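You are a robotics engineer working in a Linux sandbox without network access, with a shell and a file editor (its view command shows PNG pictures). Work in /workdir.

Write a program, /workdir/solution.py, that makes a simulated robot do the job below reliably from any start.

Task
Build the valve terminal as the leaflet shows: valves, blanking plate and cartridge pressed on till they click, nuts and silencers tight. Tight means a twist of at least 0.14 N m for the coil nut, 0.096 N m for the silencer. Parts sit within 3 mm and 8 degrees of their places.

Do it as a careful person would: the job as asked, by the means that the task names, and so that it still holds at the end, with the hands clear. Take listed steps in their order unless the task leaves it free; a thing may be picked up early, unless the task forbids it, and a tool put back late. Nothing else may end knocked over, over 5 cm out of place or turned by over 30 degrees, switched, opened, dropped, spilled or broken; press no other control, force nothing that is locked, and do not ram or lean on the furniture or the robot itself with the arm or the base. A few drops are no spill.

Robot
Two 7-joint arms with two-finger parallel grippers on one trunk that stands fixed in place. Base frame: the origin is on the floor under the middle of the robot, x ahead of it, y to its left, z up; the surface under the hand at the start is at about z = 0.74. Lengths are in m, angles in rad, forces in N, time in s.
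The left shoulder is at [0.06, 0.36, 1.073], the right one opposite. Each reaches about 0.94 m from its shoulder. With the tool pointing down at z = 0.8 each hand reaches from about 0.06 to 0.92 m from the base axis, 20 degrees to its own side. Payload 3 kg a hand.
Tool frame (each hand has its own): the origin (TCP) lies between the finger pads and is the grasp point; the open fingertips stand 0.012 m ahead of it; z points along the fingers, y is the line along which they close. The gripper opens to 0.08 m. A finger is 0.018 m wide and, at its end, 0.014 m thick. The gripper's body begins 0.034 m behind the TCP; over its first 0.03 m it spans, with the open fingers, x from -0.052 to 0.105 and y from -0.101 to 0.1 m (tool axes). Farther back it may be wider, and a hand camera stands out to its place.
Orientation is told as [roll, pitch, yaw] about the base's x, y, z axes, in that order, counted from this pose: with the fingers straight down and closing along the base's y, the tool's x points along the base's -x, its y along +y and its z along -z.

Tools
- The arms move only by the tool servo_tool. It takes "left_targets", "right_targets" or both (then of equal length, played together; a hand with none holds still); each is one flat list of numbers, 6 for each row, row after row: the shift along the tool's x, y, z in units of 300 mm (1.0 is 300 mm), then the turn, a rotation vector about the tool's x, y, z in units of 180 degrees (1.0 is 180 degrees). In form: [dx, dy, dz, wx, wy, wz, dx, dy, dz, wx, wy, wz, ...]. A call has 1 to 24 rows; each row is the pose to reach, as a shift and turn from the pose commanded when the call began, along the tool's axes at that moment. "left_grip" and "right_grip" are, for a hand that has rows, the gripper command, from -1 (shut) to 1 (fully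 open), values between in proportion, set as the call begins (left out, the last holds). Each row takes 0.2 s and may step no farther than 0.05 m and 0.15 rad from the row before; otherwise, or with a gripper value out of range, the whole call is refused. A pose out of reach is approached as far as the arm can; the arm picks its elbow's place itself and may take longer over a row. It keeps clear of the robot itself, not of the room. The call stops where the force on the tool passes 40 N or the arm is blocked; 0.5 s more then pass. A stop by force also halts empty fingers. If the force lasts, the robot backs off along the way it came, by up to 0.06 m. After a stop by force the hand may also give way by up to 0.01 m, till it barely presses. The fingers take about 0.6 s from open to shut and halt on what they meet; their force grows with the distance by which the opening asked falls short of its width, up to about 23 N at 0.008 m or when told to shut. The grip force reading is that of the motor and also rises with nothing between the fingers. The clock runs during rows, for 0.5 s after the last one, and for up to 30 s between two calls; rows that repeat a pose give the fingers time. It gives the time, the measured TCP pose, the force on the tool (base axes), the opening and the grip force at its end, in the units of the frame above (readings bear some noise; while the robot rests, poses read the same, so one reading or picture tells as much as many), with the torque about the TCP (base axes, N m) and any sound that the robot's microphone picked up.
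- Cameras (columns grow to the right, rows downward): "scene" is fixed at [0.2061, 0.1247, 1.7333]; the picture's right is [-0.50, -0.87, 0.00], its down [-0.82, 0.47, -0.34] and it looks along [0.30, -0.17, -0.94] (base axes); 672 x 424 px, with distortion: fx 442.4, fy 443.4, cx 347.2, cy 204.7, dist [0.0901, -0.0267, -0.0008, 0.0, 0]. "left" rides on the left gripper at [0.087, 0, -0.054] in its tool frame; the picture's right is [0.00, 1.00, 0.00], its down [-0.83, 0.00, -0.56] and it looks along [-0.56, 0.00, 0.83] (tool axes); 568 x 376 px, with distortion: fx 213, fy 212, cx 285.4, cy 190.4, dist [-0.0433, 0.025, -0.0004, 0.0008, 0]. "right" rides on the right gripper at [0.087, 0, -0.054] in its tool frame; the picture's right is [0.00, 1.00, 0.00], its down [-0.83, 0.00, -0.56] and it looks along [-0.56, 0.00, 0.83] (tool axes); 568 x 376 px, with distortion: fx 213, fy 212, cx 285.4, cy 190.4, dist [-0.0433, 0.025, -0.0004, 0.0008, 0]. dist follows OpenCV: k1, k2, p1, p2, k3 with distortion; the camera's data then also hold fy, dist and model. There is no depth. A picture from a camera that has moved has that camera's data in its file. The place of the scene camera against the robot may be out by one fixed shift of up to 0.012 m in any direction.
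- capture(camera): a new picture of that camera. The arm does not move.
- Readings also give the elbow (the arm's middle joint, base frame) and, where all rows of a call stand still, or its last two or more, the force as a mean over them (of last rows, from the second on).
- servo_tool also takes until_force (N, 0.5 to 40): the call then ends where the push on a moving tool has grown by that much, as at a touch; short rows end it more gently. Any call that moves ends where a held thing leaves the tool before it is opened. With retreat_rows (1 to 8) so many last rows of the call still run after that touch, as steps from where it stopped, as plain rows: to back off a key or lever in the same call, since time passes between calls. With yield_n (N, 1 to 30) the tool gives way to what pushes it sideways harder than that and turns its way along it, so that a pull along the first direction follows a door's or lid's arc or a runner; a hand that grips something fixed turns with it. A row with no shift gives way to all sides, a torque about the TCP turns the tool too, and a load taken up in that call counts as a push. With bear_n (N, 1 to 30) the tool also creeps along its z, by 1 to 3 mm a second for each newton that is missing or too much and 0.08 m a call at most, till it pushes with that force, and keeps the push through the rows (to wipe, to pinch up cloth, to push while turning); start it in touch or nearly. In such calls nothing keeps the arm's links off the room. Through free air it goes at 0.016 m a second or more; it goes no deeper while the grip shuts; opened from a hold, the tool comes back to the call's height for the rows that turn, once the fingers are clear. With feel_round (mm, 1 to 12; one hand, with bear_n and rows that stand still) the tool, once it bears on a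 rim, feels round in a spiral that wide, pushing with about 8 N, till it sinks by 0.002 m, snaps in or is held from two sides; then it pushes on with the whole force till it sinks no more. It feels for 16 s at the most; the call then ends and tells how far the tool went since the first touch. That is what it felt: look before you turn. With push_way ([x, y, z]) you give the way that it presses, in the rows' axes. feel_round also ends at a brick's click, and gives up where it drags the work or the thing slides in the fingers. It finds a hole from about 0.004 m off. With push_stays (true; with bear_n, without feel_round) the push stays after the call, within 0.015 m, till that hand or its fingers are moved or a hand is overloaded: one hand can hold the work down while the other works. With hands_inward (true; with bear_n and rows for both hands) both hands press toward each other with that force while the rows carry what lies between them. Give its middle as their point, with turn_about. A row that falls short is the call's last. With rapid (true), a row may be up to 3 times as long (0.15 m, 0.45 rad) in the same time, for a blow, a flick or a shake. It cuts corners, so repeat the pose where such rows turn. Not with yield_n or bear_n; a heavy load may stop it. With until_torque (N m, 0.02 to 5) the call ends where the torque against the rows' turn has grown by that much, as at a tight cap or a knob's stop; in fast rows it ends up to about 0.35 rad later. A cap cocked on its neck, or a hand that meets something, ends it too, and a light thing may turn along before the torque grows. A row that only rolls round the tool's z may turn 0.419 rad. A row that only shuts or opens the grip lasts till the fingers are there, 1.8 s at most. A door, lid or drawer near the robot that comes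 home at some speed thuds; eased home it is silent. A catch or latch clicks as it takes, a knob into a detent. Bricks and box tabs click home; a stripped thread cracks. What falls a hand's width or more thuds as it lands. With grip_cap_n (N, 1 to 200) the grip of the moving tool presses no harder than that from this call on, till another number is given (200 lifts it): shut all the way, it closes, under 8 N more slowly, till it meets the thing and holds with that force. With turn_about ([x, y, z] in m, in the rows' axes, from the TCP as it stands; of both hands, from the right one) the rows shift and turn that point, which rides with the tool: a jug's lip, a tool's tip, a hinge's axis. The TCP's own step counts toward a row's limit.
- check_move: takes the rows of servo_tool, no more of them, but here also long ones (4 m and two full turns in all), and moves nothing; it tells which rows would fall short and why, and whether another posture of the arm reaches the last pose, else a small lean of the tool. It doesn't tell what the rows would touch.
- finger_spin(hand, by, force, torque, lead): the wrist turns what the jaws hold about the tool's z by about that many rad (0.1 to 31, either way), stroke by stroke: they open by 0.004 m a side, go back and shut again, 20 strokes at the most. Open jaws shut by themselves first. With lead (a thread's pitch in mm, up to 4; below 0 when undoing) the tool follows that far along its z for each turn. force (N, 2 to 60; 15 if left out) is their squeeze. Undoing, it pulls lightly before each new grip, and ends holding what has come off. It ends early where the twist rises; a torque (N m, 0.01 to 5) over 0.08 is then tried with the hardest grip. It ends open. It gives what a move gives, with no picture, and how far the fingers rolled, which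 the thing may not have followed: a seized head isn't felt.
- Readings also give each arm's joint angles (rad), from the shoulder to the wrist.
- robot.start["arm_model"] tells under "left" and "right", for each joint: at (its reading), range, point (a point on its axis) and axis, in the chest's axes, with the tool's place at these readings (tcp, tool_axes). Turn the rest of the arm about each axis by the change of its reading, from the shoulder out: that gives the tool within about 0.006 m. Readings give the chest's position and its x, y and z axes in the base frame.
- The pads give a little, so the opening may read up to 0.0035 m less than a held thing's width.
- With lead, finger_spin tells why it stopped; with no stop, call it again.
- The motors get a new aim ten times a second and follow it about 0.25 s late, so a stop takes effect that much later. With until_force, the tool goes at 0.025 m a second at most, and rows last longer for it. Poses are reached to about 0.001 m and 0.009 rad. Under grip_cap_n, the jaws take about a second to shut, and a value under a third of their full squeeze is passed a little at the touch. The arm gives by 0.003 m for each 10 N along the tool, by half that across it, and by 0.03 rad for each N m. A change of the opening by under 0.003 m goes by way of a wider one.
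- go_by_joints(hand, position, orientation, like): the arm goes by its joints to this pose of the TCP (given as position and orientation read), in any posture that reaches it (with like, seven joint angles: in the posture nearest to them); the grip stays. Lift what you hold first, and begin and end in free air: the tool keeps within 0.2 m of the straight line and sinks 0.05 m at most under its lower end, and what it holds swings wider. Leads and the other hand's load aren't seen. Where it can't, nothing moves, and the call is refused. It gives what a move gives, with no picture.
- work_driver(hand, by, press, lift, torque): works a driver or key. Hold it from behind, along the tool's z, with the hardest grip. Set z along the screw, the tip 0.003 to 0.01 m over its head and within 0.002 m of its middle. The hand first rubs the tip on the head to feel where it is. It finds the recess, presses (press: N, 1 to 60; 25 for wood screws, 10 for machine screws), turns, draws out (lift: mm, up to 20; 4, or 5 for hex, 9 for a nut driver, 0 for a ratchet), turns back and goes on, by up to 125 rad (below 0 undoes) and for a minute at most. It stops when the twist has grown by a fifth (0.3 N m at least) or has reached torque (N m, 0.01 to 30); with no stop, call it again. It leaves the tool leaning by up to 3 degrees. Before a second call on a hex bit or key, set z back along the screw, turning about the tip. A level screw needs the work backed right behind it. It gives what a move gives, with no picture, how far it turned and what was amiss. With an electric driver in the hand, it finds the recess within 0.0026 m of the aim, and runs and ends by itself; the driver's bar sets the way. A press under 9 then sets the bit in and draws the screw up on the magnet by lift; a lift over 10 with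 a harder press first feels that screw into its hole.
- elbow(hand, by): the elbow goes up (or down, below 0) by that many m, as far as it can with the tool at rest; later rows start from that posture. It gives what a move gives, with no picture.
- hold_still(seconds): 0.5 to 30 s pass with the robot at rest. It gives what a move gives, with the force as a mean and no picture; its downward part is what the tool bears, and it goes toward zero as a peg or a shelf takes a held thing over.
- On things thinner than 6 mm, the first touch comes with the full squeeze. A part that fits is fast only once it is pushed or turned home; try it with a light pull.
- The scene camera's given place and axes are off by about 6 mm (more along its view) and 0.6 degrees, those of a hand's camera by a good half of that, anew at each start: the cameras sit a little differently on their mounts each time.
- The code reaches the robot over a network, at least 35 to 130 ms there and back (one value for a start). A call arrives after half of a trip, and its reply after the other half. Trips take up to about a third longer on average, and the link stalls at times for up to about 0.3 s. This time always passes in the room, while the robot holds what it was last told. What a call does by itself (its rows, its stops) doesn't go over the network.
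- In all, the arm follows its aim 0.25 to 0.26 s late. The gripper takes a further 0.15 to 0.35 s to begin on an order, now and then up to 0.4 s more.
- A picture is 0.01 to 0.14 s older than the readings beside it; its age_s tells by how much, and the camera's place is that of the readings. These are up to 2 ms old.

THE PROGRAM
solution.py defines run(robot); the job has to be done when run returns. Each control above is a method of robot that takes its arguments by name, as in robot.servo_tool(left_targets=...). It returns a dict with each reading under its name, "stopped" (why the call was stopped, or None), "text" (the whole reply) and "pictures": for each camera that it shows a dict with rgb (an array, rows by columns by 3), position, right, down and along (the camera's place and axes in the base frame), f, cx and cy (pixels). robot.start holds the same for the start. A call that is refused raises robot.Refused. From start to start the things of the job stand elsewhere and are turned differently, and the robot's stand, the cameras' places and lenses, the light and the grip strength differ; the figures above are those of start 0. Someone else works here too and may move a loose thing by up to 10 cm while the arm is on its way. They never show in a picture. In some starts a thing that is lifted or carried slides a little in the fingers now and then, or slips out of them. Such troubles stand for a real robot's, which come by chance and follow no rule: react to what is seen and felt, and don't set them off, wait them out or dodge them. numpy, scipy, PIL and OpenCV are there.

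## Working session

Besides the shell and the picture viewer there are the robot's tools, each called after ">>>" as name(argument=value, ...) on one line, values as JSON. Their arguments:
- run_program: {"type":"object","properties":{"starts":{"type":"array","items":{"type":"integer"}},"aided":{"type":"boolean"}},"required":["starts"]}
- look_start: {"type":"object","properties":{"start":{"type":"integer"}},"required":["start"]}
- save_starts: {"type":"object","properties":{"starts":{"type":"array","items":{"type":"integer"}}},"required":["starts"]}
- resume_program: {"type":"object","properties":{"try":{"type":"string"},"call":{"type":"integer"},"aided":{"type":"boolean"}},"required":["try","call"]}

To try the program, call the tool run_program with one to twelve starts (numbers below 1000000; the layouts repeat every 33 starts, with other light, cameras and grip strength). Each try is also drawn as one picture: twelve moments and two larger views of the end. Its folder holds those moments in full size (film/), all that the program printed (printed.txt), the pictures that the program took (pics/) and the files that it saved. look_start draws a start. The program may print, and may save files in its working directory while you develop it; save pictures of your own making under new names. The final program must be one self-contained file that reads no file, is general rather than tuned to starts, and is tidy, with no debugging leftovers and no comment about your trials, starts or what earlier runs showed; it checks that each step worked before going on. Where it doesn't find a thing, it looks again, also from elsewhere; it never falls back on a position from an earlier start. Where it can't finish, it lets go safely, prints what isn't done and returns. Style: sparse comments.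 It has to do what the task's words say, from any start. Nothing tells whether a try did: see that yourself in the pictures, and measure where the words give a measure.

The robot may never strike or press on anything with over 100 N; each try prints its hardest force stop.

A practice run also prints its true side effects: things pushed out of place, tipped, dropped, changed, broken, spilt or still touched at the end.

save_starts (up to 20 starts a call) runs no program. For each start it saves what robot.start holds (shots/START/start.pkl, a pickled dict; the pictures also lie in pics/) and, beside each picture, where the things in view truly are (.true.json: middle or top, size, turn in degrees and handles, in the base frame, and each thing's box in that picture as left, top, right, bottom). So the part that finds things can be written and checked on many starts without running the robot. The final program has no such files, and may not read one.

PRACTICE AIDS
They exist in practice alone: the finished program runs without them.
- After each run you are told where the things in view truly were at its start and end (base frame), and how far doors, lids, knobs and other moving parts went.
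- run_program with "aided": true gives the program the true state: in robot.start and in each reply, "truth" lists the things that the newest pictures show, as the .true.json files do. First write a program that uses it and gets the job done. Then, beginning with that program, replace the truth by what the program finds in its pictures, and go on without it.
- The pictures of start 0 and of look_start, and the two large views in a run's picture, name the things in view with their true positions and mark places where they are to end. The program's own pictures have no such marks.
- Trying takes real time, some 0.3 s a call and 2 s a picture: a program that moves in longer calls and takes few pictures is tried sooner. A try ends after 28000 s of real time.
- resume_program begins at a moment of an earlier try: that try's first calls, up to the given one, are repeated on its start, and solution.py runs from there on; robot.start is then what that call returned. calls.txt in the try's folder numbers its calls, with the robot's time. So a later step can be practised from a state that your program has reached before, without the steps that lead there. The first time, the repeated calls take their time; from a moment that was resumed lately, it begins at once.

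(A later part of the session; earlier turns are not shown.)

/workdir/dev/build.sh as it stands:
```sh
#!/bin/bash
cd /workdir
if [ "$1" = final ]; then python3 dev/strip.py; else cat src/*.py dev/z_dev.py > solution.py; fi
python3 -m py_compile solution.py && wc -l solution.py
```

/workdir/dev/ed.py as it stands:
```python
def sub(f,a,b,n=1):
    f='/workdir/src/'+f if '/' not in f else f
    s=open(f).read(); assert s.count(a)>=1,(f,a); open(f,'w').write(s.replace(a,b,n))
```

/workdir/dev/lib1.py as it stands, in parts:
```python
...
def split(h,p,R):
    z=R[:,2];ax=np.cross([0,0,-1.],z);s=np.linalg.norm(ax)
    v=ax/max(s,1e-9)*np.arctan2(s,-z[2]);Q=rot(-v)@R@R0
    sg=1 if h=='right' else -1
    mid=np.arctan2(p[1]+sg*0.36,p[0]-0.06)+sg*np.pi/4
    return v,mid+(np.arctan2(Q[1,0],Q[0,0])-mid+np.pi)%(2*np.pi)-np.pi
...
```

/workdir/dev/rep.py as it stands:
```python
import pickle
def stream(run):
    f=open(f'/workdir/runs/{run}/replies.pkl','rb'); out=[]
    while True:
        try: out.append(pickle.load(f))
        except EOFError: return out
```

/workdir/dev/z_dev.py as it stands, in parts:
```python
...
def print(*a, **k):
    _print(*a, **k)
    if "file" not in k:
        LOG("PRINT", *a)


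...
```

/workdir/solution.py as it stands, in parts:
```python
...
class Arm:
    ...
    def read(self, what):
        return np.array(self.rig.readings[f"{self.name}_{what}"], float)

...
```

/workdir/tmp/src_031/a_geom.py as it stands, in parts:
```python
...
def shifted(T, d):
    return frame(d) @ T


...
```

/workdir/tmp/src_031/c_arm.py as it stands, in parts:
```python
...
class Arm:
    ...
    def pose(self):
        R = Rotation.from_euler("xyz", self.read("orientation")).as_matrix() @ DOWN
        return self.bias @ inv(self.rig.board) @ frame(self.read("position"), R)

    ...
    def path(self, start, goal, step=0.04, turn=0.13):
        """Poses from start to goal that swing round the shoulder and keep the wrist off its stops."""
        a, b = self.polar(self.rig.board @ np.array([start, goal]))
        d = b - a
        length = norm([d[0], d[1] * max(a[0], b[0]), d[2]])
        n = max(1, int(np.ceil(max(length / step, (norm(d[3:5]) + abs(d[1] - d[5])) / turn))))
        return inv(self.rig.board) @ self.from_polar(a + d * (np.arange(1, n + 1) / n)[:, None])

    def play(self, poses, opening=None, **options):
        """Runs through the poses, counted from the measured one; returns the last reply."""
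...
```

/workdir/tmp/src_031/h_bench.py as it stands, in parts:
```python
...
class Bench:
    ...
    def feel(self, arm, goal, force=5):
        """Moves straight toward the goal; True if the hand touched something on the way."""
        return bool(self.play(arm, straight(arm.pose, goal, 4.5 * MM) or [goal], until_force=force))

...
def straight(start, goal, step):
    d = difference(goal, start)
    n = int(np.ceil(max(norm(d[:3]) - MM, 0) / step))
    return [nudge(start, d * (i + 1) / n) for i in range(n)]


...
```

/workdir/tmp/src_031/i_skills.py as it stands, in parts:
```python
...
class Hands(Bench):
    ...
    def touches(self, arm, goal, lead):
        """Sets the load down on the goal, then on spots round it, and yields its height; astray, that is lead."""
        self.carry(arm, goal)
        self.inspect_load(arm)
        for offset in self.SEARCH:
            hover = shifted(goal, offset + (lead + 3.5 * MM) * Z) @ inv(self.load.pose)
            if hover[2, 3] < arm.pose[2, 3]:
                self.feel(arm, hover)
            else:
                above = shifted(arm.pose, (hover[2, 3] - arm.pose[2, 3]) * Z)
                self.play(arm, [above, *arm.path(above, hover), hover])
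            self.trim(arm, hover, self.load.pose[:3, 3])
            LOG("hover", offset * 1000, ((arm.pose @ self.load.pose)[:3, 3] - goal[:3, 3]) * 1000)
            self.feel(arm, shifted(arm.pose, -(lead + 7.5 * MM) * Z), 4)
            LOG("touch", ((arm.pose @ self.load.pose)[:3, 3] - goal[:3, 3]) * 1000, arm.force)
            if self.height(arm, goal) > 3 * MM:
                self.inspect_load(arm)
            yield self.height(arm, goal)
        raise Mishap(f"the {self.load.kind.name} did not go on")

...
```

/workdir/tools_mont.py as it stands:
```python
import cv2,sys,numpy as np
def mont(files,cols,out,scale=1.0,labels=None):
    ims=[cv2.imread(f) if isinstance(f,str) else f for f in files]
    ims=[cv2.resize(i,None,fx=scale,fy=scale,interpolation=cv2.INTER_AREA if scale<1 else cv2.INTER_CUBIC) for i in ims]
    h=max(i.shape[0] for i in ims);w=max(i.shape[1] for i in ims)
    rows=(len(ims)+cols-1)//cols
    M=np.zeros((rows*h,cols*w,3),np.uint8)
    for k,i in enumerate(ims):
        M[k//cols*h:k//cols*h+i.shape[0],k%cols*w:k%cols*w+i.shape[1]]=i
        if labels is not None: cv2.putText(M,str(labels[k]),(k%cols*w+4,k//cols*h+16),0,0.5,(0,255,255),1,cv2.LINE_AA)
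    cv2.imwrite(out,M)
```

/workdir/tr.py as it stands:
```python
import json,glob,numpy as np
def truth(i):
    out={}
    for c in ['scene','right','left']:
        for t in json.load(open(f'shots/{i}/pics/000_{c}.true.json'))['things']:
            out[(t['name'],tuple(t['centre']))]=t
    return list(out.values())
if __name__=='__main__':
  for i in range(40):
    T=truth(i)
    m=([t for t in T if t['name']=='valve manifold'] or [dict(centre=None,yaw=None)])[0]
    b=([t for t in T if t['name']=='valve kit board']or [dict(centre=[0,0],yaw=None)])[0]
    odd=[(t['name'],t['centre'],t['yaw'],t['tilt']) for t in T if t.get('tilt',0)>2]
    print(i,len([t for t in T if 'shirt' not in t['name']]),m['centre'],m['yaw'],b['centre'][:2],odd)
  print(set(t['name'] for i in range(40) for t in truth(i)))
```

```bash
cd /workdir && cat dev/leaf.py | head -40; ls runs/032_start2035/pics | sed -n '1,400p' | grep png | tr '\n' ' '
```

```text
import pickle,numpy as np,cv2,sys
sys.path.insert(0,'.')
from tr import truth
from tools_mont import mont
def proj(c,P):
    Rc=np.array([c['right'],c['down'],c['along']]);q=(P-c['position'])@Rc.T
    x=q[...,0]/q[...,2];y=q[...,1]/q[...,2];r=x*x+y*y;k1,k2,p1,p2,k3=c['dist']
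    d=1+k1*r+k2*r*r
    return np.stack([c['f']*(x*d+2*p1*x*y+p2*(r+2*x*x))+c['cx'],c['fy']*(y*d+p1*(r+2*y*y)+2*p2*x*y)+c['cy']],-1)
out=[]
man={}
for i in range(40):
    T=truth(i)
    for t in T:
        if t['name']=='valve manifold': man[i%33]=np.array(t['centre'])
        if t['name']=='wash basket': man.setdefault(i%33,np.array(t['centre'])-[0.03,0.475,0])
        if t['name']=='folded lab shirt' and t['centre'][2]>0.76: man.setdefault(i%33,np.array(t['centre'])-[-0.036,-0.454,0])
pickle.dump(man,open('dev/man.pkl','wb'))
for i in range(33):
    s=pickle.load(open(f'shots/{i}/start.pkl','rb'))
    c0=man[i]+[0.266,0.014,0];c0[2]=0.873
    a=np.radians(63);u=np.array([np.cos(a),0,np.sin(a)])
    V,Y=np.meshgrid(np.linspace(0.12,-0.16,224),np.linspace(0.21,-0.21,336),indexing='ij')
    P=c0+V[...,None]*u+Y[...,None]*np.array([0,1,0])
    h='right' if i%1==0 else 'left'
    best=None
    for h in('right','left','scene'):
        c=s['pictures'][h];m=proj(c,P).astype(np.float32)
        im=cv2.remap(c['rgb'][...,::-1].copy(),m[...,0],m[...,1],cv2.INTER_CUBIC)
        sc=cv2.Laplacian(cv2.GaussianBlur(im,(0,0),1.2),cv2.CV_32F).__abs__().clip(0,10).mean()
        if best is None or sc>best[0]: best=(sc,im)
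    out.append(best[1])
mont(out,6,'tmp/m.png',1,range(33))
000_left.png 000_right.png 000_scene.png 004_left.png 006_left.png 008_left.png 011_left.png 013_left.png 018_right.png 021_right.png 023_right.png 025_right.png 028_right.png 031_right.png 038_right.png 045_right.png 051_right.png 069_right.png 076_right.png 081_right.png 085_right.png 096_left.png 103_left.png 111_left.png 119_left.png 125_right.png 132_right.png 140_right.png 146_right.png 154_right.png 159_right.png 165_right.png 175_right.png 183_right.png 190_right.png 196_right.png 203_right.png 321_right.png 327_right.png 430_left.png 437_left.png 547_right.png 550_right.png 552_right.png 554_right.png 557_right.png 559_right.png 562_right.png 565_right.png 567_right.png 569_right.png 572_right.png 574_right.png 576_right.png 579_right.png 581_right.png 583_right.png 586_right.png 588_right.png 590_right.png 594_right.png 596_right.png 598_right.png 600_right.png 602_right.png 604_right.png 606_right.png 608_right.png 611_left.png 613_left.png 615_left.png 617_left.png 619_left.png 
```

```bash
cd /workdir && python3 - <<'E'
import cv2,numpy as np
d='runs/032_start2035/pics/'
ims=[cv2.imread(d+f) for f in ('547_right.png','550_right.png','552_right.png','554_right.png')]
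cv2.imwrite('tmp/m3.png',np.vstack([np.hstack(ims[:2]),np.hstack(ims[2:])]))
E
```

```text
(no output)
```

View /workdir/tmp/m3.png

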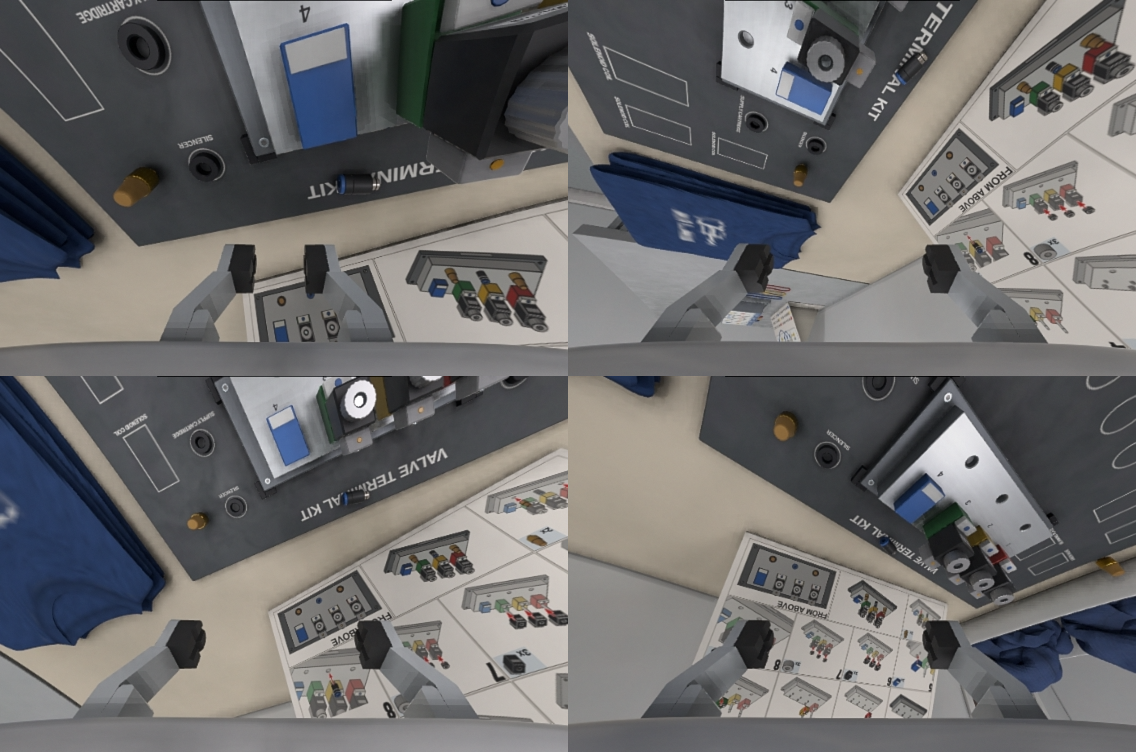

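```bash
cd /workdir && cat runs/031_start2041/printed.txt; head -5 runs/031_start2041/calls.txt | cut -c1-250; grep -n -i "40 N\|force passed\|blocked\|refus" runs/031_start2041/calls.txt runs/031_start2037/calls.txt | cut -c1-330; cat runs/031_start2037/printed.txt
```

```text
Mishap: the right hand did not get through.
The valve terminal is built.
1 3.5 s servo_tool
2 6.0 s servo_tool
3 6.1 s capture
4 8.6 s servo_tool
5 8.7 s capture
Mishap: the coil slipped out of the fingers.
Mishap: the coil nut slipped out of the fingers.
Mishap: a call was refused (row 1 steps farther than a row can; nothing moved).
The valve terminal is built.
```

```bash
cd /workdir && grep -l "REFUSED" runs/*/log.txt | tr '\n' ' '; echo; grep -H "REFUSED" runs/02[0-9]*/log.txt runs/03*/log.txt | cut -c1-260 | head; echo; grep -H "STOP" runs/02[0-9]*/log.txt runs/03*/log.txt | grep -v "sank\|left the tool\|feel" | cut -c1-230 | head -30
```

```text
runs/020_start28/log.txt: 558  903.4 STOP stopped in row 2 (right hand): the force on the tool passed its limit at 40 N (the readings are from after the stop); the commanded pose is now the measured one
runs/020_start29/log.txt: 577  976.6 STOP stopped in row 1 (right hand): the force on the tool passed its limit at 40 N (the readings are from after the stop); the commanded pose is now the measured one
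runs/020_start32/log.txt: 489  865.2 STOP stopped in row 1 (right hand): the force on the tool passed its limit at 40 N (the readings are from after the stop); the commanded pose is now the measured one
runs/021_start13/log.txt: 474  906.7 STOP stopped in row 3 (left hand): the force on the tool passed its limit at 40 N (the readings are from after the stop); the commanded pose is now the measured one
runs/023_start1035/log.txt: 496  884.3 STOP stopped in row 2 (right hand): the force on the tool passed its limit at 40 N (the readings are from after the stop); the commanded pose is now the measured one
runs/023_start1046/log.txt: 283  525.1 STOP stopped in row 3 (right hand): the force on the tool passed its limit at 40 N (the readings are from after the stop); the commanded pose is now the measured one
runs/023_start1046/log.txt: 377  693.1 STOP stopped in row 3 (right hand): the force on the tool passed its limit at 40 N (the readings are from after the stop); the commanded pose is now the measured one
```

```bash
cd /workdir && awk '{print $4}' runs/031_start2037/calls.txt | sort | uniq -c; grep -v "servo_tool$\|capture$" runs/031_start2037/calls.txt runs/031_start2041/calls.txt | head; python3 - <<'E'
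for r in ('031_start2037','031_start2041'):
    L=[l.split() for l in open(f'/workdir/runs/{r}/calls.txt')]
    t=0;s=''
    for l in L:
        d=float(l[1])-t;t=float(l[1])
        s+=(f'[{l[0]}]' if l[3]=='capture' else ('G' if l[3][0]=='g' else '')+f'{d:.1f}')+' '
    print(r,s,'\n')
E
```

```text
     59 capture
      1 go_by_joints
    791 servo_tool
runs/031_start2037/calls.txt:13 19.9 s go_by_joints
031_start2037 3.2 2.2 [3] 2.1 [5] 1.8 [7] 2.8 [9] 2.4 [11] 3.8 G1.4 3.4 [15] 2.4 [17] 1.8 0.9 [20] 2.4 [22] 2.4 [24] 18.4 [26] 1.5 1.7 1.2 3.7 [31] 1.9 1.0 0.9 0.9 1.0 1.3 1.1 1.1 1.2 1.1 1.0 1.4 1.2 4.1 [46] 1.7 1.5 0.8 1.1 3.8 [52] 2.2 0.9 0.9 1.3 1.2 1.2 3.5 [60] 1.4 1.8 1.1 5.5 2.1 [66] 1.9 1.0 0.9 0.9 1.0 1.2 1.2 1.1 1.2 0.9 1.2 1.3 2.6 [80] 2.9 1.9 1.7 1.1 2.4 [86] 3.2 1.2 1.3 1.7 [91] 2.6 1.8 1.6 3.3 [96] 1.1 0.9 1.1 [100] 1.3 1.2 1.1 1.2 1.1 1.0 1.4 1.1 2.5 [110] 2.3 1.5 1.0 1.9 1.3 1.0 2.7 [118] 2.2 [120] 2.2 [122] 4.0 [124] 1.1 3.1 [127] 1.8 [129] 2.2 [131] 5.1 [133] 2.3 1.8 0.9 5.4 4.3 [139] 1.2 0.9 2.8 1.2 1.0 4.4 [146] 2.1 1.8 1.1 5.4 2.9 [152] 1.2 0.9 0.9 1.0 0.9 1.7 [159] 6.8 1.5 1.0 1.6 0.9 1.2 1.1 1.2 1.1 1.1 1.2 1.1 1.2 1.1 1.0 1.0 3.5 [177] 2.0 1.8 1.1 3.8 [182] 1.1 1.0 0.9 1.5 [187] 10.2 1.4 1.0 1.2 0.9 1.2 1.1 1.2 1.1 1.2 1.1 1.2 1.1 1.1 1.2 0.9 1.1 2.2 [206] 2.9 1.7 0.9 1.2 5.4 4.9 [213] 0.9 1.0 0.9 1.0 0.9 1.2 4.3 1.3 1.4 1.1 0.8 3.3 1.0 0.9 1.0 0.9 4.7 1.1 3.7 0.9 1.0 0.9 1.0 4.6 1.5 3.5 0.9 1.0 0.9 1.0 4.8 1.2 3.5 0.9 1.0 0.9 0.9 4.7 1.4 3.6 4.6 1.2 3.5 1.0 4.6 1.2 3.5 1.0 0.9 0.9 1.0 3.7 1.1 0.8 2.5 1.0 0.9 1.0 0.9 1.3 1.0 0.9 1.0 1.7 0.9 1.0 0.9 1.0 0.9 1.0 1.7 1.0 0.9 2.2 1.8 0.9 1.0 0.9 1.0 1.1 0.9 1.0 1.0 1.0 0.9 0.9 1.0 0.9 1.0 0.9 0.9 1.0 0.9 1.4 1.8 1.4 1.0 0.9 0.9 1.0 1.3 1.0 1.6 1.3 1.1 1.2 1.1 1.0 1.0 4.1 [324] 2.9 1.7 0.8 1.1 5.4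 3.3 [331] 0.9 0.9 1.2 5.4 3.1 1.4 1.1 0.8 1.0 4.9 1.3 1.0 0.9 1.0 0.9 4.7 1.1 3.5 1.0 4.6 1.2 3.5 1.0 0.9 0.9 1.0 4.7 1.5 3.5 1.0 4.6 1.2 3.5 0.9 1.0 0.9 1.0 4.6 1.2 3.5 4.7 1.1 3.5 1.0 0.9 1.0 0.9 3.5 1.1 0.8 2.5 1.0 0.9 0.9 1.0 1.3 1.0 0.9 1.0 0.9 1.3 1.0 1.1 0.9 1.0 0.9 1.0 0.9 0.9 1.2 1.7 1.0 0.9 0.9 1.4 0.9 1.7 1.0 1.0 1.7 0.9 0.9 1.0 0.9 1.0 0.9 0.9 1.0 2.0 1.8 1.3 1.0 0.9 0.9 1.0 1.1 1.1 1.5 1.4 1.1 1.2 1.2 1.0 1.6 3.1 [437] 3.8 1.8 1.1 5.4 2.3 [443] 3.1 1.2 1.7 2.3 [448] 2.9 1.8 0.7 1.2 3.0 1.2 4.7 3.4 [457] 2.3 [459] 1.8 [461] 4.8 4.6 [464] 3.1 1.5 1.2 5.4 2.8 [470] 0.8 1.0 0.9 1.3 4.2 1.4 1.4 1.3 1.1 0.8 3.6 0.9 1.0 0.9 0.9 4.5 1.2 3.6 0.9 1.0 0.9 0.9 4.7 1.1 3.6 0.9 1.0 0.9 1.0 4.6 1.4 3.5 0.9 1.0 0.9 1.0 4.6 1.5 3.5 4.6 1.0 3.5 1.0 0.9 1.0 4.6 1.2 3.5 0.9 1.0 0.9 3.5 1.1 0.8 2.6 0.9 0.9 1.4 1.7 0.9 0.9 1.0 0.9 1.0 1.7 0.9 1.0 0.9 0.9 1.0 0.9 1.5 1.7 0.9 1.0 0.9 1.0 1.3 0.9 1.0 0.9 1.0 0.9 1.0 0.9 1.1 1.0 0.9 1.0 0.9 1.1 1.1 1.0 1.6 1.3 1.2 1.1 1.2 0.9 1.2 3.1 [572] 2.1 1.8 0.7 1.2 3.7 [578] 1.1 1.0 0.9 0.9 1.0 1.1 [585] 1.3 1.1 1.2 1.1 0.9 2.2 1.2 3.2 [594] 2.3 1.7 0.8 1.1 5.5 1.0 [601] 1.1 1.0 0.9 0.9 1.1 1.3 1.2 1.3 1.4 1.3 1.3 1.4 2.6 2.4 [616] 3.2 1.2 1.1 1.8 1.8 [622] 1.9 1.7 1.2 2.6 [627] 1.1 0.9 1.4 1.0 1.3 1.4 1.0 1.5 0.9 1.0 0.9 1.7 1.2 1.5 1.7 1.2 1.5 0.9 1.0 0.9 1.0 1.7 1.1 1.6 0.9 0.9 1.5 1.2 1.5 1.7 1.2 1.5 0.9 1.0 0.9 1.0 1.7 1.1 1.5 1.5 1.2 1.5 1.7 1.2 1.5 0.9 1.0 0.9 1.0 1.7 1.1 1.6 0.9 1.7 1.4 1.6 0.9 1.7 1.2 1.5 1.7 1.1 1.6 1.7 1.1 1.6 1.7 1.2 1.5 1.0 0.9 1.7 1.1 1.6 1.8 1.1 1.6 1.7 1.3 1.5 1.0 1.9 1.3 1.6 1.7 1.1 1.5 1.0 0.9 1.0 0.9 1.7 1.2 1.5 0.9 1.8 1.1 1.5 1.7 1.2 1.5 1.0 1.8 1.1 1.5 1.0 4.7 2.0 1.3 1.0 0.9 1.0 0.9 0.9 1.0 2.0 0.9 2.0 1.3 1.1 2.7 [749] 1.9 1.7 1.2 5.1 [754] 1.1 0.9 0.9 1.3 1.0 1.3 1.2 0.9 1.9 1.0 2.2 1.5 1.9 2.3 1.1 2.0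 0.9 0.9 2.1 1.5 2.0 2.3 1.1 2.0 2.2 1.2 1.9 0.9 1.0 2.7 1.1 1.9 2.3 1.1 2.0 0.9 2.3 1.3 2.0 0.9 2.1 1.1 2.0 0.9 2.3 1.1 1.9 1.0 2.2 1.6 1.9 0.9 1.0 0.9 1.0 2.0 1.1 0.9 4.4 4.7 2.0 0.9 1.2 0.9 0.9 1.0 0.9 1.0 0.9 1.0 0.9 0.9 1.2 1.5 1.0 1.3 1.0 0.9 1.0 0.9 0.9 1.0 0.9 1.0 0.9 1.2 1.5 0.9 1.2 1.8 1.0 1.6 1.3 1.4 5.0 1.0 1.1  

031_start2041 3.5 2.5 [3] 2.5 [5] 1.9 [7] 2.5 [9] 2.5 [11] 3.9 3.2 [14] 2.5 [16] 1.9 [18] 2.4 [20] 2.6 [22] 19.3 [24] 1.2 2.1 [27] 2.1 [29] 2.1 [31] 7.9 3.6 [34] 1.5 1.9 1.2 5.4 5.1 [40] 2.3 1.0 1.0 1.0 1.0 1.4 1.2 2.5 4.0 [50] 1.9 1.8 1.4 4.7 [55] 3.9 1.0 2.1 3.2 [60] 1.5 1.9 1.2 3.6 [65] 2.0 1.0 1.0 1.2 1.4 1.2 1.3 1.2 1.0 1.9 2.8 3.0 [78] 1.8 1.8 1.2 5.6 1.4 [84] 3.3 1.2 2.2 1.8 [89] 1.6 1.8 1.2 4.0 [94] 2.0 1.0 1.2 1.6 1.3 5.2 [101] 3.0 1.8 1.5 3.4 [106] 3.7 1.5 4.4 5.4 0.8 [112] 3.0 1.8 0.8 1.7 5.6 [118] 1.0 1.0 1.0 1.0 1.0 1.3 [125] 1.4 1.2 1.2 1.2 1.2 1.0 1.7 1.2 2.4 [135] 2.4 1.8 1.2 5.4 [140] 1.2 1.0 1.0 3.0 1.2 1.1 2.6 [148] 2.6 1.8 1.7 4.1 [153] 1.2 1.0 1.0 1.0 1.0 1.7 [160] 11.9 1.2 1.1 1.5 1.5 4.7 3.9 [168] 2.5 1.9 1.7 5.4 2.6 [174] 1.3 2.9 1.2 1.6 2.6 [180] 3.3 1.8 1.3 4.4 [185] 1.2 1.0 1.0 1.0 1.0 1.4 4.3 1.4 1.2 0.8 3.8 1.0 1.0 1.0 1.0 4.9 1.2 3.7 5.1 1.5 3.6 1.0 1.0 1.1 1.0 4.8 1.2 3.6 4.7 1.3 3.6 1.0 1.0 1.0 1.0 4.8 1.5 3.6 4.5 1.2 3.7 1.0 1.0 1.0 3.5 1.2 0.8 2.7 1.0 1.0 1.0 1.0 1.4 1.2 1.1 1.0 1.0 1.0 1.0 1.2 1.1 1.6 1.5 1.2 1.2 1.2 1.2 1.0 1.3 3.2 [256] 3.0 1.8 1.0 5.5 2.3 [262] 0.9 1.2 1.1 1.0 1.0 1.3 4.2 1.5 1.8 0.9 3.6 1.0 1.0 1.0 1.0 4.9 1.2 3.6 1.1 1.0 1.0 1.0 4.7 1.2 3.8 1.1 1.0 1.0 4.8 1.2 3.6 1.0 4.8 1.2 3.6 1.0 1.0 1.0 1.1 4.7 1.5 3.6 1.0 4.8 1.5 3.6 1.0 1.0 1.0 1.0 3.5 1.2 0.9 2.6 1.4 1.0 1.0 1.0 1.0 1.1 1.0 1.2 1.0 1.2 1.5 1.2 1.2 1.2 1.2 1.2 1.0 1.2 2.8 [336] 3.6 1.8 1.2 4.8 [341] 0.9 1.1 1.0 1.0 1.0 1.3 4.2 1.4 1.4 1.3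 0.8 3.4 1.0 1.0 1.0 1.1 4.8 1.0 3.6 1.0 1.0 1.1 1.0 4.5 1.2 3.6 1.0 1.0 1.0 1.1 4.7 1.2 3.6 1.0 4.8 1.5 3.6 1.0 1.0 1.1 1.0 4.7 1.5 3.6 1.0 1.1 1.0 1.0 4.7 1.2 3.8 1.0 1.0 1.1 1.0 3.3 1.2 1.0 2.6 1.0 1.1 1.0 1.2 1.0 1.0 1.0 1.0 1.0 1.1 1.2 1.0 1.3 1.4 1.2 1.2 1.2 1.0 1.2 3.6 [421] 1.1 2.2 [424] 1.7 [426] 2.5 [428] 3.3 [430] 1.1 2.6 [433] 2.1 [435] 2.1 [437] 3.7 [439] 3.0 1.8 0.8 1.2 5.4 1.6 [446] 3.4 1.2 1.9 2.8 [451] 3.2 1.8 1.0 5.4 0.8 [457] 2.8 1.0 2.0 1.9 3.7 [463] 2.3 1.8 1.2 3.5 [468] 1.2 1.0 1.0 1.0 1.3 1.2 1.3 2.5 [477] 2.3 1.8 1.3 4.3 [482] 1.2 1.0 1.0 1.0 1.0 1.5 1.2 1.4 1.4 1.7 1.0 1.4 1.0 1.8 1.2 1.6 1.0 1.9 1.4 1.6 1.8 1.4 1.6 1.8 1.2 1.6 1.0 1.0 1.0 1.1 1.7 1.2 1.6 1.0 1.8 1.2 1.6 1.8 1.2 1.7 1.0 1.7 1.3 1.6 1.5 1.3 1.6 1.0 1.7 1.6 1.6 1.0 1.8 1.0 1.6 1.0 1.0 1.8 1.2 1.6 1.9 1.2 1.7 1.7 1.2 1.6 1.0 1.6 1.2 1.7 1.7 1.2 1.7 1.0 1.0 1.8 1.2 1.6 1.0 1.0 1.8 1.2 1.6 1.1 1.7 1.5 1.7 1.0 1.0 1.8 1.5 1.6 1.8 1.2 1.8 1.6 1.5 1.6 1.8 1.2 1.5 1.0 4.7 2.2 1.0 1.4 1.0 1.0 1.0 1.0 1.1 1.0 1.2 1.1 1.6 1.4 5.1 3.7 [601] 1.9 1.9 1.0 1.2 4.3 [607] 1.2 1.0 1.0 1.1 1.0 1.4 1.0 1.4 2.0 1.4 5.0 1.0 4.3 1.6 1.0 1.0 1.0 1.0 2.4 1.2 2.1 2.4 1.2 2.0 2.2 1.5 2.1 1.2 1.1 1.2 1.2 2.2 1.2 2.0 1.1 1.0 1.0 1.0 2.2 1.2 2.0 1.0 1.1 1.0 2.4 1.0 2.0 1.0 1.0 1.1 1.0 2.5 1.2 2.0 2.8 1.4 2.0 2.5 1.2 2.0 2.4 1.2 2.0 1.0 1.1 2.5 1.2 1.5 1.4 1.0 1.0 1.4 1.1 1.0 1.0 1.0 1.0 1.0 1.2 1.1 1.2 1.4 1.3 4.4 1.0 1.3  
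```

```bash
cd /workdir && sed -n '71,86p;116,142p' runs/032_start2035/log.txt | cut -c1-200; for r in runs/02[3-9]*/log.txt runs/03*/log.txt; do n=$(grep -c "screwed" $r); [ $n -ge 3 ] && echo -n "$(basename $(dirname $r) | sed s/_start/:/)=$(grep -c 'heard.*pop' $r) "; done
```

```text
 163  284.7 plan coil nut None 0 right -0.04 [-222.73   19.89   -2.  ] 0.00 0.00 [28. 75. 94.]
 170  295.8 grip 21.20 20.90 23.50 [-0.3  -0.05 -0.3 ]
 172  299.9 load coil nut 0.43 0.33 [ 0.11 -0.17  0.16 -0.52  0.27 -0.01] true-believed [-0.7 -0.9  0. ] yaw 95/-150 tilt 0/0
 177  304.6 hover [0. 0. 0.] [-0.3   0.58  7.9 ]
 178  305.9 touch [-0.21  0.45  0.7 ] [-0.7  0.8 -0.6]
 179  310.0 roll 4.90  [ 27.49  75.16 115.03] 20.80 [-0.8 -0.6  0.2] -0.01 4 yaw 85
 180  311.4 pull [ 0.54  0.44 -2.36] [0. 0. 0.]
 184  321.4 heard: pop
 184  321.4 roll 5.00  [ 27.79  74.46 111.13] 21.60 [-1.   0.7  0.4] 0.05 3 yaw 159
 187  331.0 roll 5.01  [ 27.29  75.06 111.33] 21.10 [-0.2  0.3 -1. ] 0.00 3 yaw -128
 194  343.9 roll 5.01  [ 27.79  74.46 111.03] 20.90 [-0.3  0.3 -0.2] -0.02 3 yaw -54
 198  354.2 roll 5.00  [ 27.69  74.95 109.93] 21.40 [-1.6 -0.7 -0.1] 0.04 3 yaw 19
 204  366.4 roll 5.00  [ 28.09  74.85 110.63] 20.80 [-0.5 -0.5  1. ] 0.00 3 yaw 93
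 211  379.4 roll 5.00  [ 27.49  75.05 110.23] 21.30 [ 0.3 -0.2  0.5] 0.01 3 yaw 167
 216  389.3 roll 2.91 the amount [ 27.89  74.76 110.83] 21.10 [-0.5  1.4 -0.9] 0.02 3 yaw -3
 216  389.3 screwed 6.02
 265  443.0 roll 0.09  [ 28.19  74.95 110.53] 21.00 [ 0.3  0.1 -1.4] 0.10 3 yaw -14
 266  443.9 roll 0.09  [ 28.19  74.95 110.53] 20.90 [ 1.  -0.9  0.1] 0.07 3 yaw -14
 267  444.9 roll 0.09  [ 28.19  74.85 110.53] 21.10 [-0.5 -1.   0.9] 0.15 3 yaw -14
 268  445.9 roll 0.09  [ 27.99  74.55 110.63] 20.80 [0.2 1.2 0.7] 0.15 3 yaw -14
 269  446.9 roll 0.08  [ 28.19  74.55 110.83] 20.70 [-0.3  0.6 -0.8] 0.17 3 yaw -14
 269  446.9 tight True 34 [0.15 0.15 0.17 0.18 0.18]
 273  451.8 heard: snap
 274  452.9 press [-0.84 -0.83  3.79] [ 0.1 -0.1  0. ] 4
 275  454.1 press [ 1.73 -0.14  6.84] [ 0.1 -0.2  0. ] 4
 276  455.2 press [ 0.48 -0.8  10.46] [ 0.1 -0.2  0. ] 4
 277  456.4 press [ 1.91  0.58 13.18] [ 0.1 -0.2  0. ] 4
 278  457.5 press [ 0.59  0.03 16.97] [ 0.1 -0.2  0. ] 4
 279  458.4 prod coil nut 0.83 0.93 0.00 4
 279  458.4 plan coil nut None 0 right 0.50 [-219.69  126.18   -2.  ] 0.00 0.00 [28. 25. 94.]
 285  469.3 grip 21.20 21.10 22.90 [0.25 0.34 0.03]
 288  478.1 load coil nut 0.51 0.17 [ 0.14 -0.09 -0.33 -0.13 -0.19  0.04] true-believed [ 0.7 -0.4  1. ] yaw 78/-135 tilt 0/0
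 289  479.1 hover [0. 0. 0.] [0.12 0.16 7.73]
 290  480.4 touch [-0.37  0.14  0.42] [-0.6  0.6  0.3]
 291  484.5 roll 4.90  [ 27.02  25.5  115.06] 21.10 [ 1.8  2.5 -1.2] 0.02 4 yaw 67
 292  485.8 pull [ 2.3   3.26 -3.08] [0. 0. 0.]
 300  500.2 heard: pop
 300  500.2 roll 5.00  [ 27.33  25.2  110.46] 21.40 [-0.1  0.9  0.1] 0.02 3 yaw 140
 307  513.4 roll 5.00  [ 27.73  24.5  110.86] 21.20 [-0.9  0.3 -0.8] 0.01 3 yaw -146
 310  523.0 roll 5.00  [ 28.03  25.2  111.16] 21.30 [-0.4 -0.6  0.2] -0.02 3 yaw -73
 313  532.8 roll 5.00  [ 27.43  24.8  110.46] 20.90 [-0.4  0.5  0.1] 0.01 3 yaw 1
 320  546.2 roll 5.00  [ 27.73  24.5  110.66] 21.30 [-0.2  0.8  1.6] 0.03 3 yaw 75
 327  559.6 roll 5.00  [ 27.63  24.8  111.26] 21.30 [-0.3  0.   0.1] -0.02 3 yaw 149
023:1035=4 023:1041=3 023:1043=3 023:1044=6 023:1045=5 023:1046=3 023:1048=3 023:1050=3 023:1051=3 023:1052=5 023:1054=4 023:1055=3 032:2035=3 032:2037=3 032:2041=3 
```

```bash
cd /workdir && grep -l "grip_cap_n" runs/*/solution.py dev/*.py tmp/src_*/* | tr '\n' ' '; echo; grep -l "finger_spin" runs/*/solution.py dev/*.py | tr '\n' ' '; echo; for r in runs/0[01]*/log.txt runs/02[0-2]*/log.txt; do n=$(grep -c "screwed\|tight" $r); [ $n -ge 1 ] && echo -n "$(basename $(dirname $r) | sed s/_start/:/)=$(grep -c 'heard.*pop' $r) "; done; echo; python3 - <<'E'
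exec(open('dev/rep.py').read())
S=stream('032_start2035')
for n in (178,179,180,181,182,183,184,185,186,187,216,269,270,272,273,278):
    name,k,r=S[n]
    print(n,{a:b for a,b in k.items() if 'targets' not in a},r.get('right_position'),r.get('right_width'),[(t['name'][:5],t['centre'],t['tilt'],t['yaw']) for t in r['truth'] if abs(t['centre'][1]+0.015)<0.01 and t['centre'][0]>0.64 and t['centre'][2]>0.78])
print(S[184][2]['text'][-700:])
E
```

```text
runs/009_start58/solution.py runs/010_start58/solution.py runs/011_start124/solution.py runs/011_start157/solution.py runs/011_start91/solution.py 
014:25=6 014:27=3 015:1=4 015:14=3 015:23=4 015:25=5 015:3=3 015:4=3 015:5=3 015:6=3 015:7=3 015:8=3 016:10=3 016:11=20 016:12=5 016:13=3 016:15=4 016:16=6 016:17=3 016:18=3 016:19=3 016:20=3 016:22=5 016:9=3 020:0=3 020:13=3 020:2=5 020:20=3 020:21=6 020:24=4 020:26=3 020:28=4 020:29=4 020:30=5 020:31=4 020:32=3 021:13=5 021:14=3 021:15=3 021:19=3 021:24=6 021:26=4 021:3=3 021:30=3 021:5=3 021:8=4 
178 {'until_force': 4} [0.6689, -0.0148, 0.8634] 0.0208 [('solen', [0.677, -0.015, 0.826], 0, -90.0), ('red v', [0.663, -0.015, 0.819], 0, -89.0), ('coil ', [0.669, -0.015, 0.856], 0, 5.0)]
179 {'until_torque': 0.1, 'yield_n': 2, 'right_grip': -1.0} [0.6691, -0.0149, 0.8624] 0.0208 [('solen', [0.677, -0.015, 0.826], 0, -90.0), ('red v', [0.663, -0.015, 0.819], 0, -89.0), ('coil ', [0.669, -0.015, 0.855], 0, 85.0)]
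180 {} [0.6691, -0.0149, 0.8624] 0.0208 [('solen', [0.677, -0.015, 0.826], 0, -90.0), ('red v', [0.663, -0.015, 0.819], 0, -89.0), ('coil ', [0.669, -0.015, 0.855], 0, 85.0)]
181 {'right_grip': -0.25250000000000006} [0.6691, -0.0151, 0.8636] 0.0302 [('solen', [0.677, -0.015, 0.826], 0, -90.0), ('red v', [0.663, -0.015, 0.819], 0, -89.0), ('coil ', [0.669, -0.015, 0.855], 0, 85.0)]
182 {'right_grip': -0.245} [0.669, -0.0151, 0.8634] 0.0302 [('solen', [0.677, -0.015, 0.826], 0, -90.0), ('red v', [0.663, -0.015, 0.819], 0, -89.0), ('coil ', [0.669, -0.015, 0.855], 0, 85.0)]
183 {'rapid': True} [0.6696, -0.0153, 0.8594] 0.0302 [('solen', [0.677, -0.015, 0.826], 0, -90.0), ('red v', [0.663, -0.015, 0.819], 0, -89.0), ('coil ', [0.669, -0.015, 0.855], 0, 85.0)]
184 {'until_torque': 0.1, 'yield_n': 2, 'right_grip': -1.0} [0.6694, -0.0156, 0.8585] 0.0216 [('solen', [0.677, -0.016, 0.826], 1, -93.0), ('red v', [0.663, -0.015, 0.819], 1, -92.0), ('coil ', [0.67, -0.016, 0.854], 1, 159.0)]
185 {'right_grip': -0.245} [0.6694, -0.0156, 0.8585] 0.0307 [('solen', [0.677, -0.015, 0.826], 0, -93.0), ('red v', [0.663, -0.015, 0.819], 0, -92.0), ('coil ', [0.669, -0.015, 0.853], 0, 159.0)]
186 {'rapid': True} [0.6696, -0.0148, 0.8593] 0.0307 [('solen', [0.677, -0.015, 0.826], 0, -93.0), ('red v', [0.663, -0.015, 0.819], 0, -92.0), ('coil ', [0.669, -0.015, 0.853], 0, 159.0)]
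187 {'until_torque': 0.1, 'yield_n': 2, 'right_grip': -1.0} [0.6689, -0.015, 0.8587] 0.0211 [('solen', [0.676, -0.016, 0.826], 0, -93.0), ('red v', [0.663, -0.015, 0.819], 0, -92.0), ('coil ', [0.669, -0.016, 0.853], 0, -128.0)]
216 {'until_torque': 0.1, 'yield_n': 2, 'right_grip': -1.0} [0.6695, -0.0153, 0.8582] 0.0211 [('solen', [0.677, -0.015, 0.826], 1, -89.0), ('red v', [0.663, -0.015, 0.819], 1, -88.0), ('coil ', [0.67, -0.015, 0.848], 1, -3.0)]
269 {'right_grip': -1.0} [0.6698, -0.0155, 0.8582] 0.0207 [('solen', [0.676, -0.016, 0.826], 0, -94.0), ('red v', [0.663, -0.015, 0.819], 0, -92.0), ('coil ', [0.669, -0.015, 0.848], 0, -14.0)]
270 {'right_grip': -0.245} [0.6698, -0.0153, 0.8593] 0.0297 [('solen', [0.676, -0.015, 0.826], 0, -94.0), ('red v', [0.663, -0.015, 0.819], 0, -92.0), ('coil ', [0.669, -0.015, 0.848], 0, -14.0)]
272 {'rapid': True, 'right_grip': -1.0} [0.6695, -0.0146, 0.8752] 0.0001 [('solen', [0.676, -0.015, 0.826], 0, -94.0), ('red v', [0.663, -0.015, 0.819], 0, -92.0), ('coil ', [0.669, -0.015, 0.848], 0, -14.0)]
273 {'until_force': 4} [0.6699, -0.0146, 0.8663] 0.0001 [('solen', [0.676, -0.015, 0.826], 0, -94.0), ('red v', [0.663, -0.015, 0.819], 0, -92.0), ('coil ', [0.669, -0.015, 0.848], 0, -14.0)]
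278 {} [0.67, -0.0148, 0.8663] 0.0001 [('solen', [0.676, -0.015, 0.826], 0, -94.0), ('red v', [0.663, -0.015, 0.819], 0, -92.0), ('coil ', [0.669, -0.015, 0.848], 0, -14.0)]
ist_force: [-0.2, -0.1, 0.0]
left_ft_torque: [-0.02, -0.03, -0.02]
left_width: 0.0525
left_finger_force: 0.1
left_joint angles: [0.082, 0.066, -0.141, 1.791, 0.01, 1.292, -0.063]
left_elbow: [0.1641, 0.3649, 1.3854]
right_position: [0.6694, -0.0156, 0.8585]
right_orientation: [-0.002, 0.004, -1.202]
right_wrist_force: [-1.0, 0.7, 0.4]
right_ft_torque: [-0.04, 0.0, 0.05]
right_width: 0.0216
right_finger_force: 23.2
right_joint angles: [0.686, 0.728, -0.208, 1.574, 0.185, 0.859, 1.611]
right_elbow: [0.2806, -0.1999, 1.2524]
right joints allow a turn about the tool's z of: [0.698, -5.76]
chest position: [0.0, 0.0, 1.073]
chest axes: [[1.0, 0.0, 0.0], [0.0, 1.0, 0.0], [0.0, 0.0, 1.0]]
heard: pop
```

```bash
cd /workdir && cat dev/t_tight.py | head -30; cat dev/short.sh; cat dev/ed.py; grep -c "pop" runs/009*/*.txt runs/010*/*.txt runs/011*/*.txt; grep -h "pop\|spin\|snap" runs/011_start91/log.txt | cut -c1-200 | head -30; python3 - <<'E'
exec(open('dev/rep.py').read())
import glob,collections
# when is the first pop of each nut, counted in strokes; pops elsewhere
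c=collections.Counter()
for f in glob.glob('runs/02[0-3]*/log.txt')+glob.glob('runs/032*/log.txt'):
    L=open(f).read().splitlines(); kind=None; n=0
    for i,l in enumerate(L):
        if ' plan ' in l: kind=' '.join(l.split()[3:5]); n=0
        if ' roll ' in l: n+=1
        if 'heard' in l and 'pop' in l: c[(kind.replace(' None',''),n,l.split('heard:')[1],L[i+1].split()[2])]+=1
for k,v in c.most_common(): print(v,k)
E
```

```text
import sys,re
for run in sys.argv[1:]:
    print('==',run); line='';on=False;n=0
    for l in open(f'/workdir/runs/{run}/log.txt'):
        w=l.split()
        if len(w)<3: continue
        if 'screwed' in l: on=True; line='%s S%s:'%(w[0],w[3]); y0=y=None; n=0; last=None; continue
        if on and w[2]=='roll':
            m=re.search(r'\] (-?[\d.]+) \d+ (?:yaw (-?\d+))?',l)
            y=int(m[2] or 0); y0=y if y0 is None else y0
            if last and int(w[0])-last>1: line+=' |'
            line+=' %d'%round(float(m[1])*100); n+=1; last=int(w[0])
        elif on and w[2]=='heard:': line+=' '+w[3]
        elif on and w[2]=='tight': print(line[:200], w[3], 'adv(%d)'%((y0-y+180)%360-180)); on=False
#!/bin/bash
cd /workdir; dev/build.sh
sed -i "s/dropwhile(self.persist, LEAFLET))/dropwhile(self.persist, LEAFLET[:$1]))/" solution.py
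def sub(f,a,b,n=1):
    f='/workdir/src/'+f if '/' not in f else f
    s=open(f).read(); assert s.count(a)>=1,(f,a); open(f,'w').write(s.replace(a,b,n))
runs/009_start58/calls.txt:0
runs/009_start58/printed.txt:0
runs/010_start58/calls.txt:0
runs/010_start58/printed.txt:0
runs/011_start124/calls.txt:0
runs/011_start124/printed.txt:1
runs/011_start157/calls.txt:0
runs/011_start157/printed.txt:3
runs/011_start91/calls.txt:0
runs/011_start91/printed.txt:0
45 ('coil nut', 0, ' pop', 'roll')
26 ('coil nut', 0, ' pop', 'touch')
18 ('coil nut', 1, ' pop', 'roll')
14 ('coil', 0, ' pop', 'sink')
9 ('coil nut', 2, ' pop', 'roll')
5 ('coil nut', 3, ' pop', 'roll')
4 ('coil nut', 8, ' pop', 'roll')
3 ('coil nut', 4, ' pop', 'roll')
3 ('coil nut', 7, ' pop', 'roll')
2 ('coil nut', 5, ' pop', 'roll')
1 ('coil nut', 9, ' pop', 'roll')
1 ('coil nut', 50, ' pop', 'roll')
1 ('coil nut', 7, ' pop', 'heard:')
1 ('coil nut', 1, ' pop', 'berth')
1 ('coil nut', 36, ' pop', 'roll')
1 ('coil nut', 45, ' pop', 'roll')
1 ('coil nut', 22, ' pop', 'roll')
1 ('coil nut', 21, ' pop', 'roll')
1 ('coil nut', 16, ' pop', 'roll')grep: runs/011_start91/log.txt: No such file or directory
```

```bash
cd /workdir && python3 - <<'E'
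exec(open('dev/ed.py').read())
sub('i_skills.py','''            if hover[2, 3] < arm.pose[2, 3]:
                self.feel(arm, hover)
            else:
                above = shifted(arm.pose, (hover[2, 3] - arm.pose[2, 3]) * Z)
                self.play(arm, [above, *arm.path(above, hover), hover])
''','''            rise = hover[2, 3] - arm.pose[2, 3]
            if rise > 0 or offset.any():
                above, beside = shifted(arm.pose, max(rise, 0) * Z), shifted(hover, max(-rise, 0) * Z)
                self.play(arm, [*straight(arm.pose, above, 0.03), *arm.path(above, beside), beside])
            if rise <= 0:
                self.feel(arm, hover)
''')
E
dev/build.sh
```

```text
1930 solution.py
```

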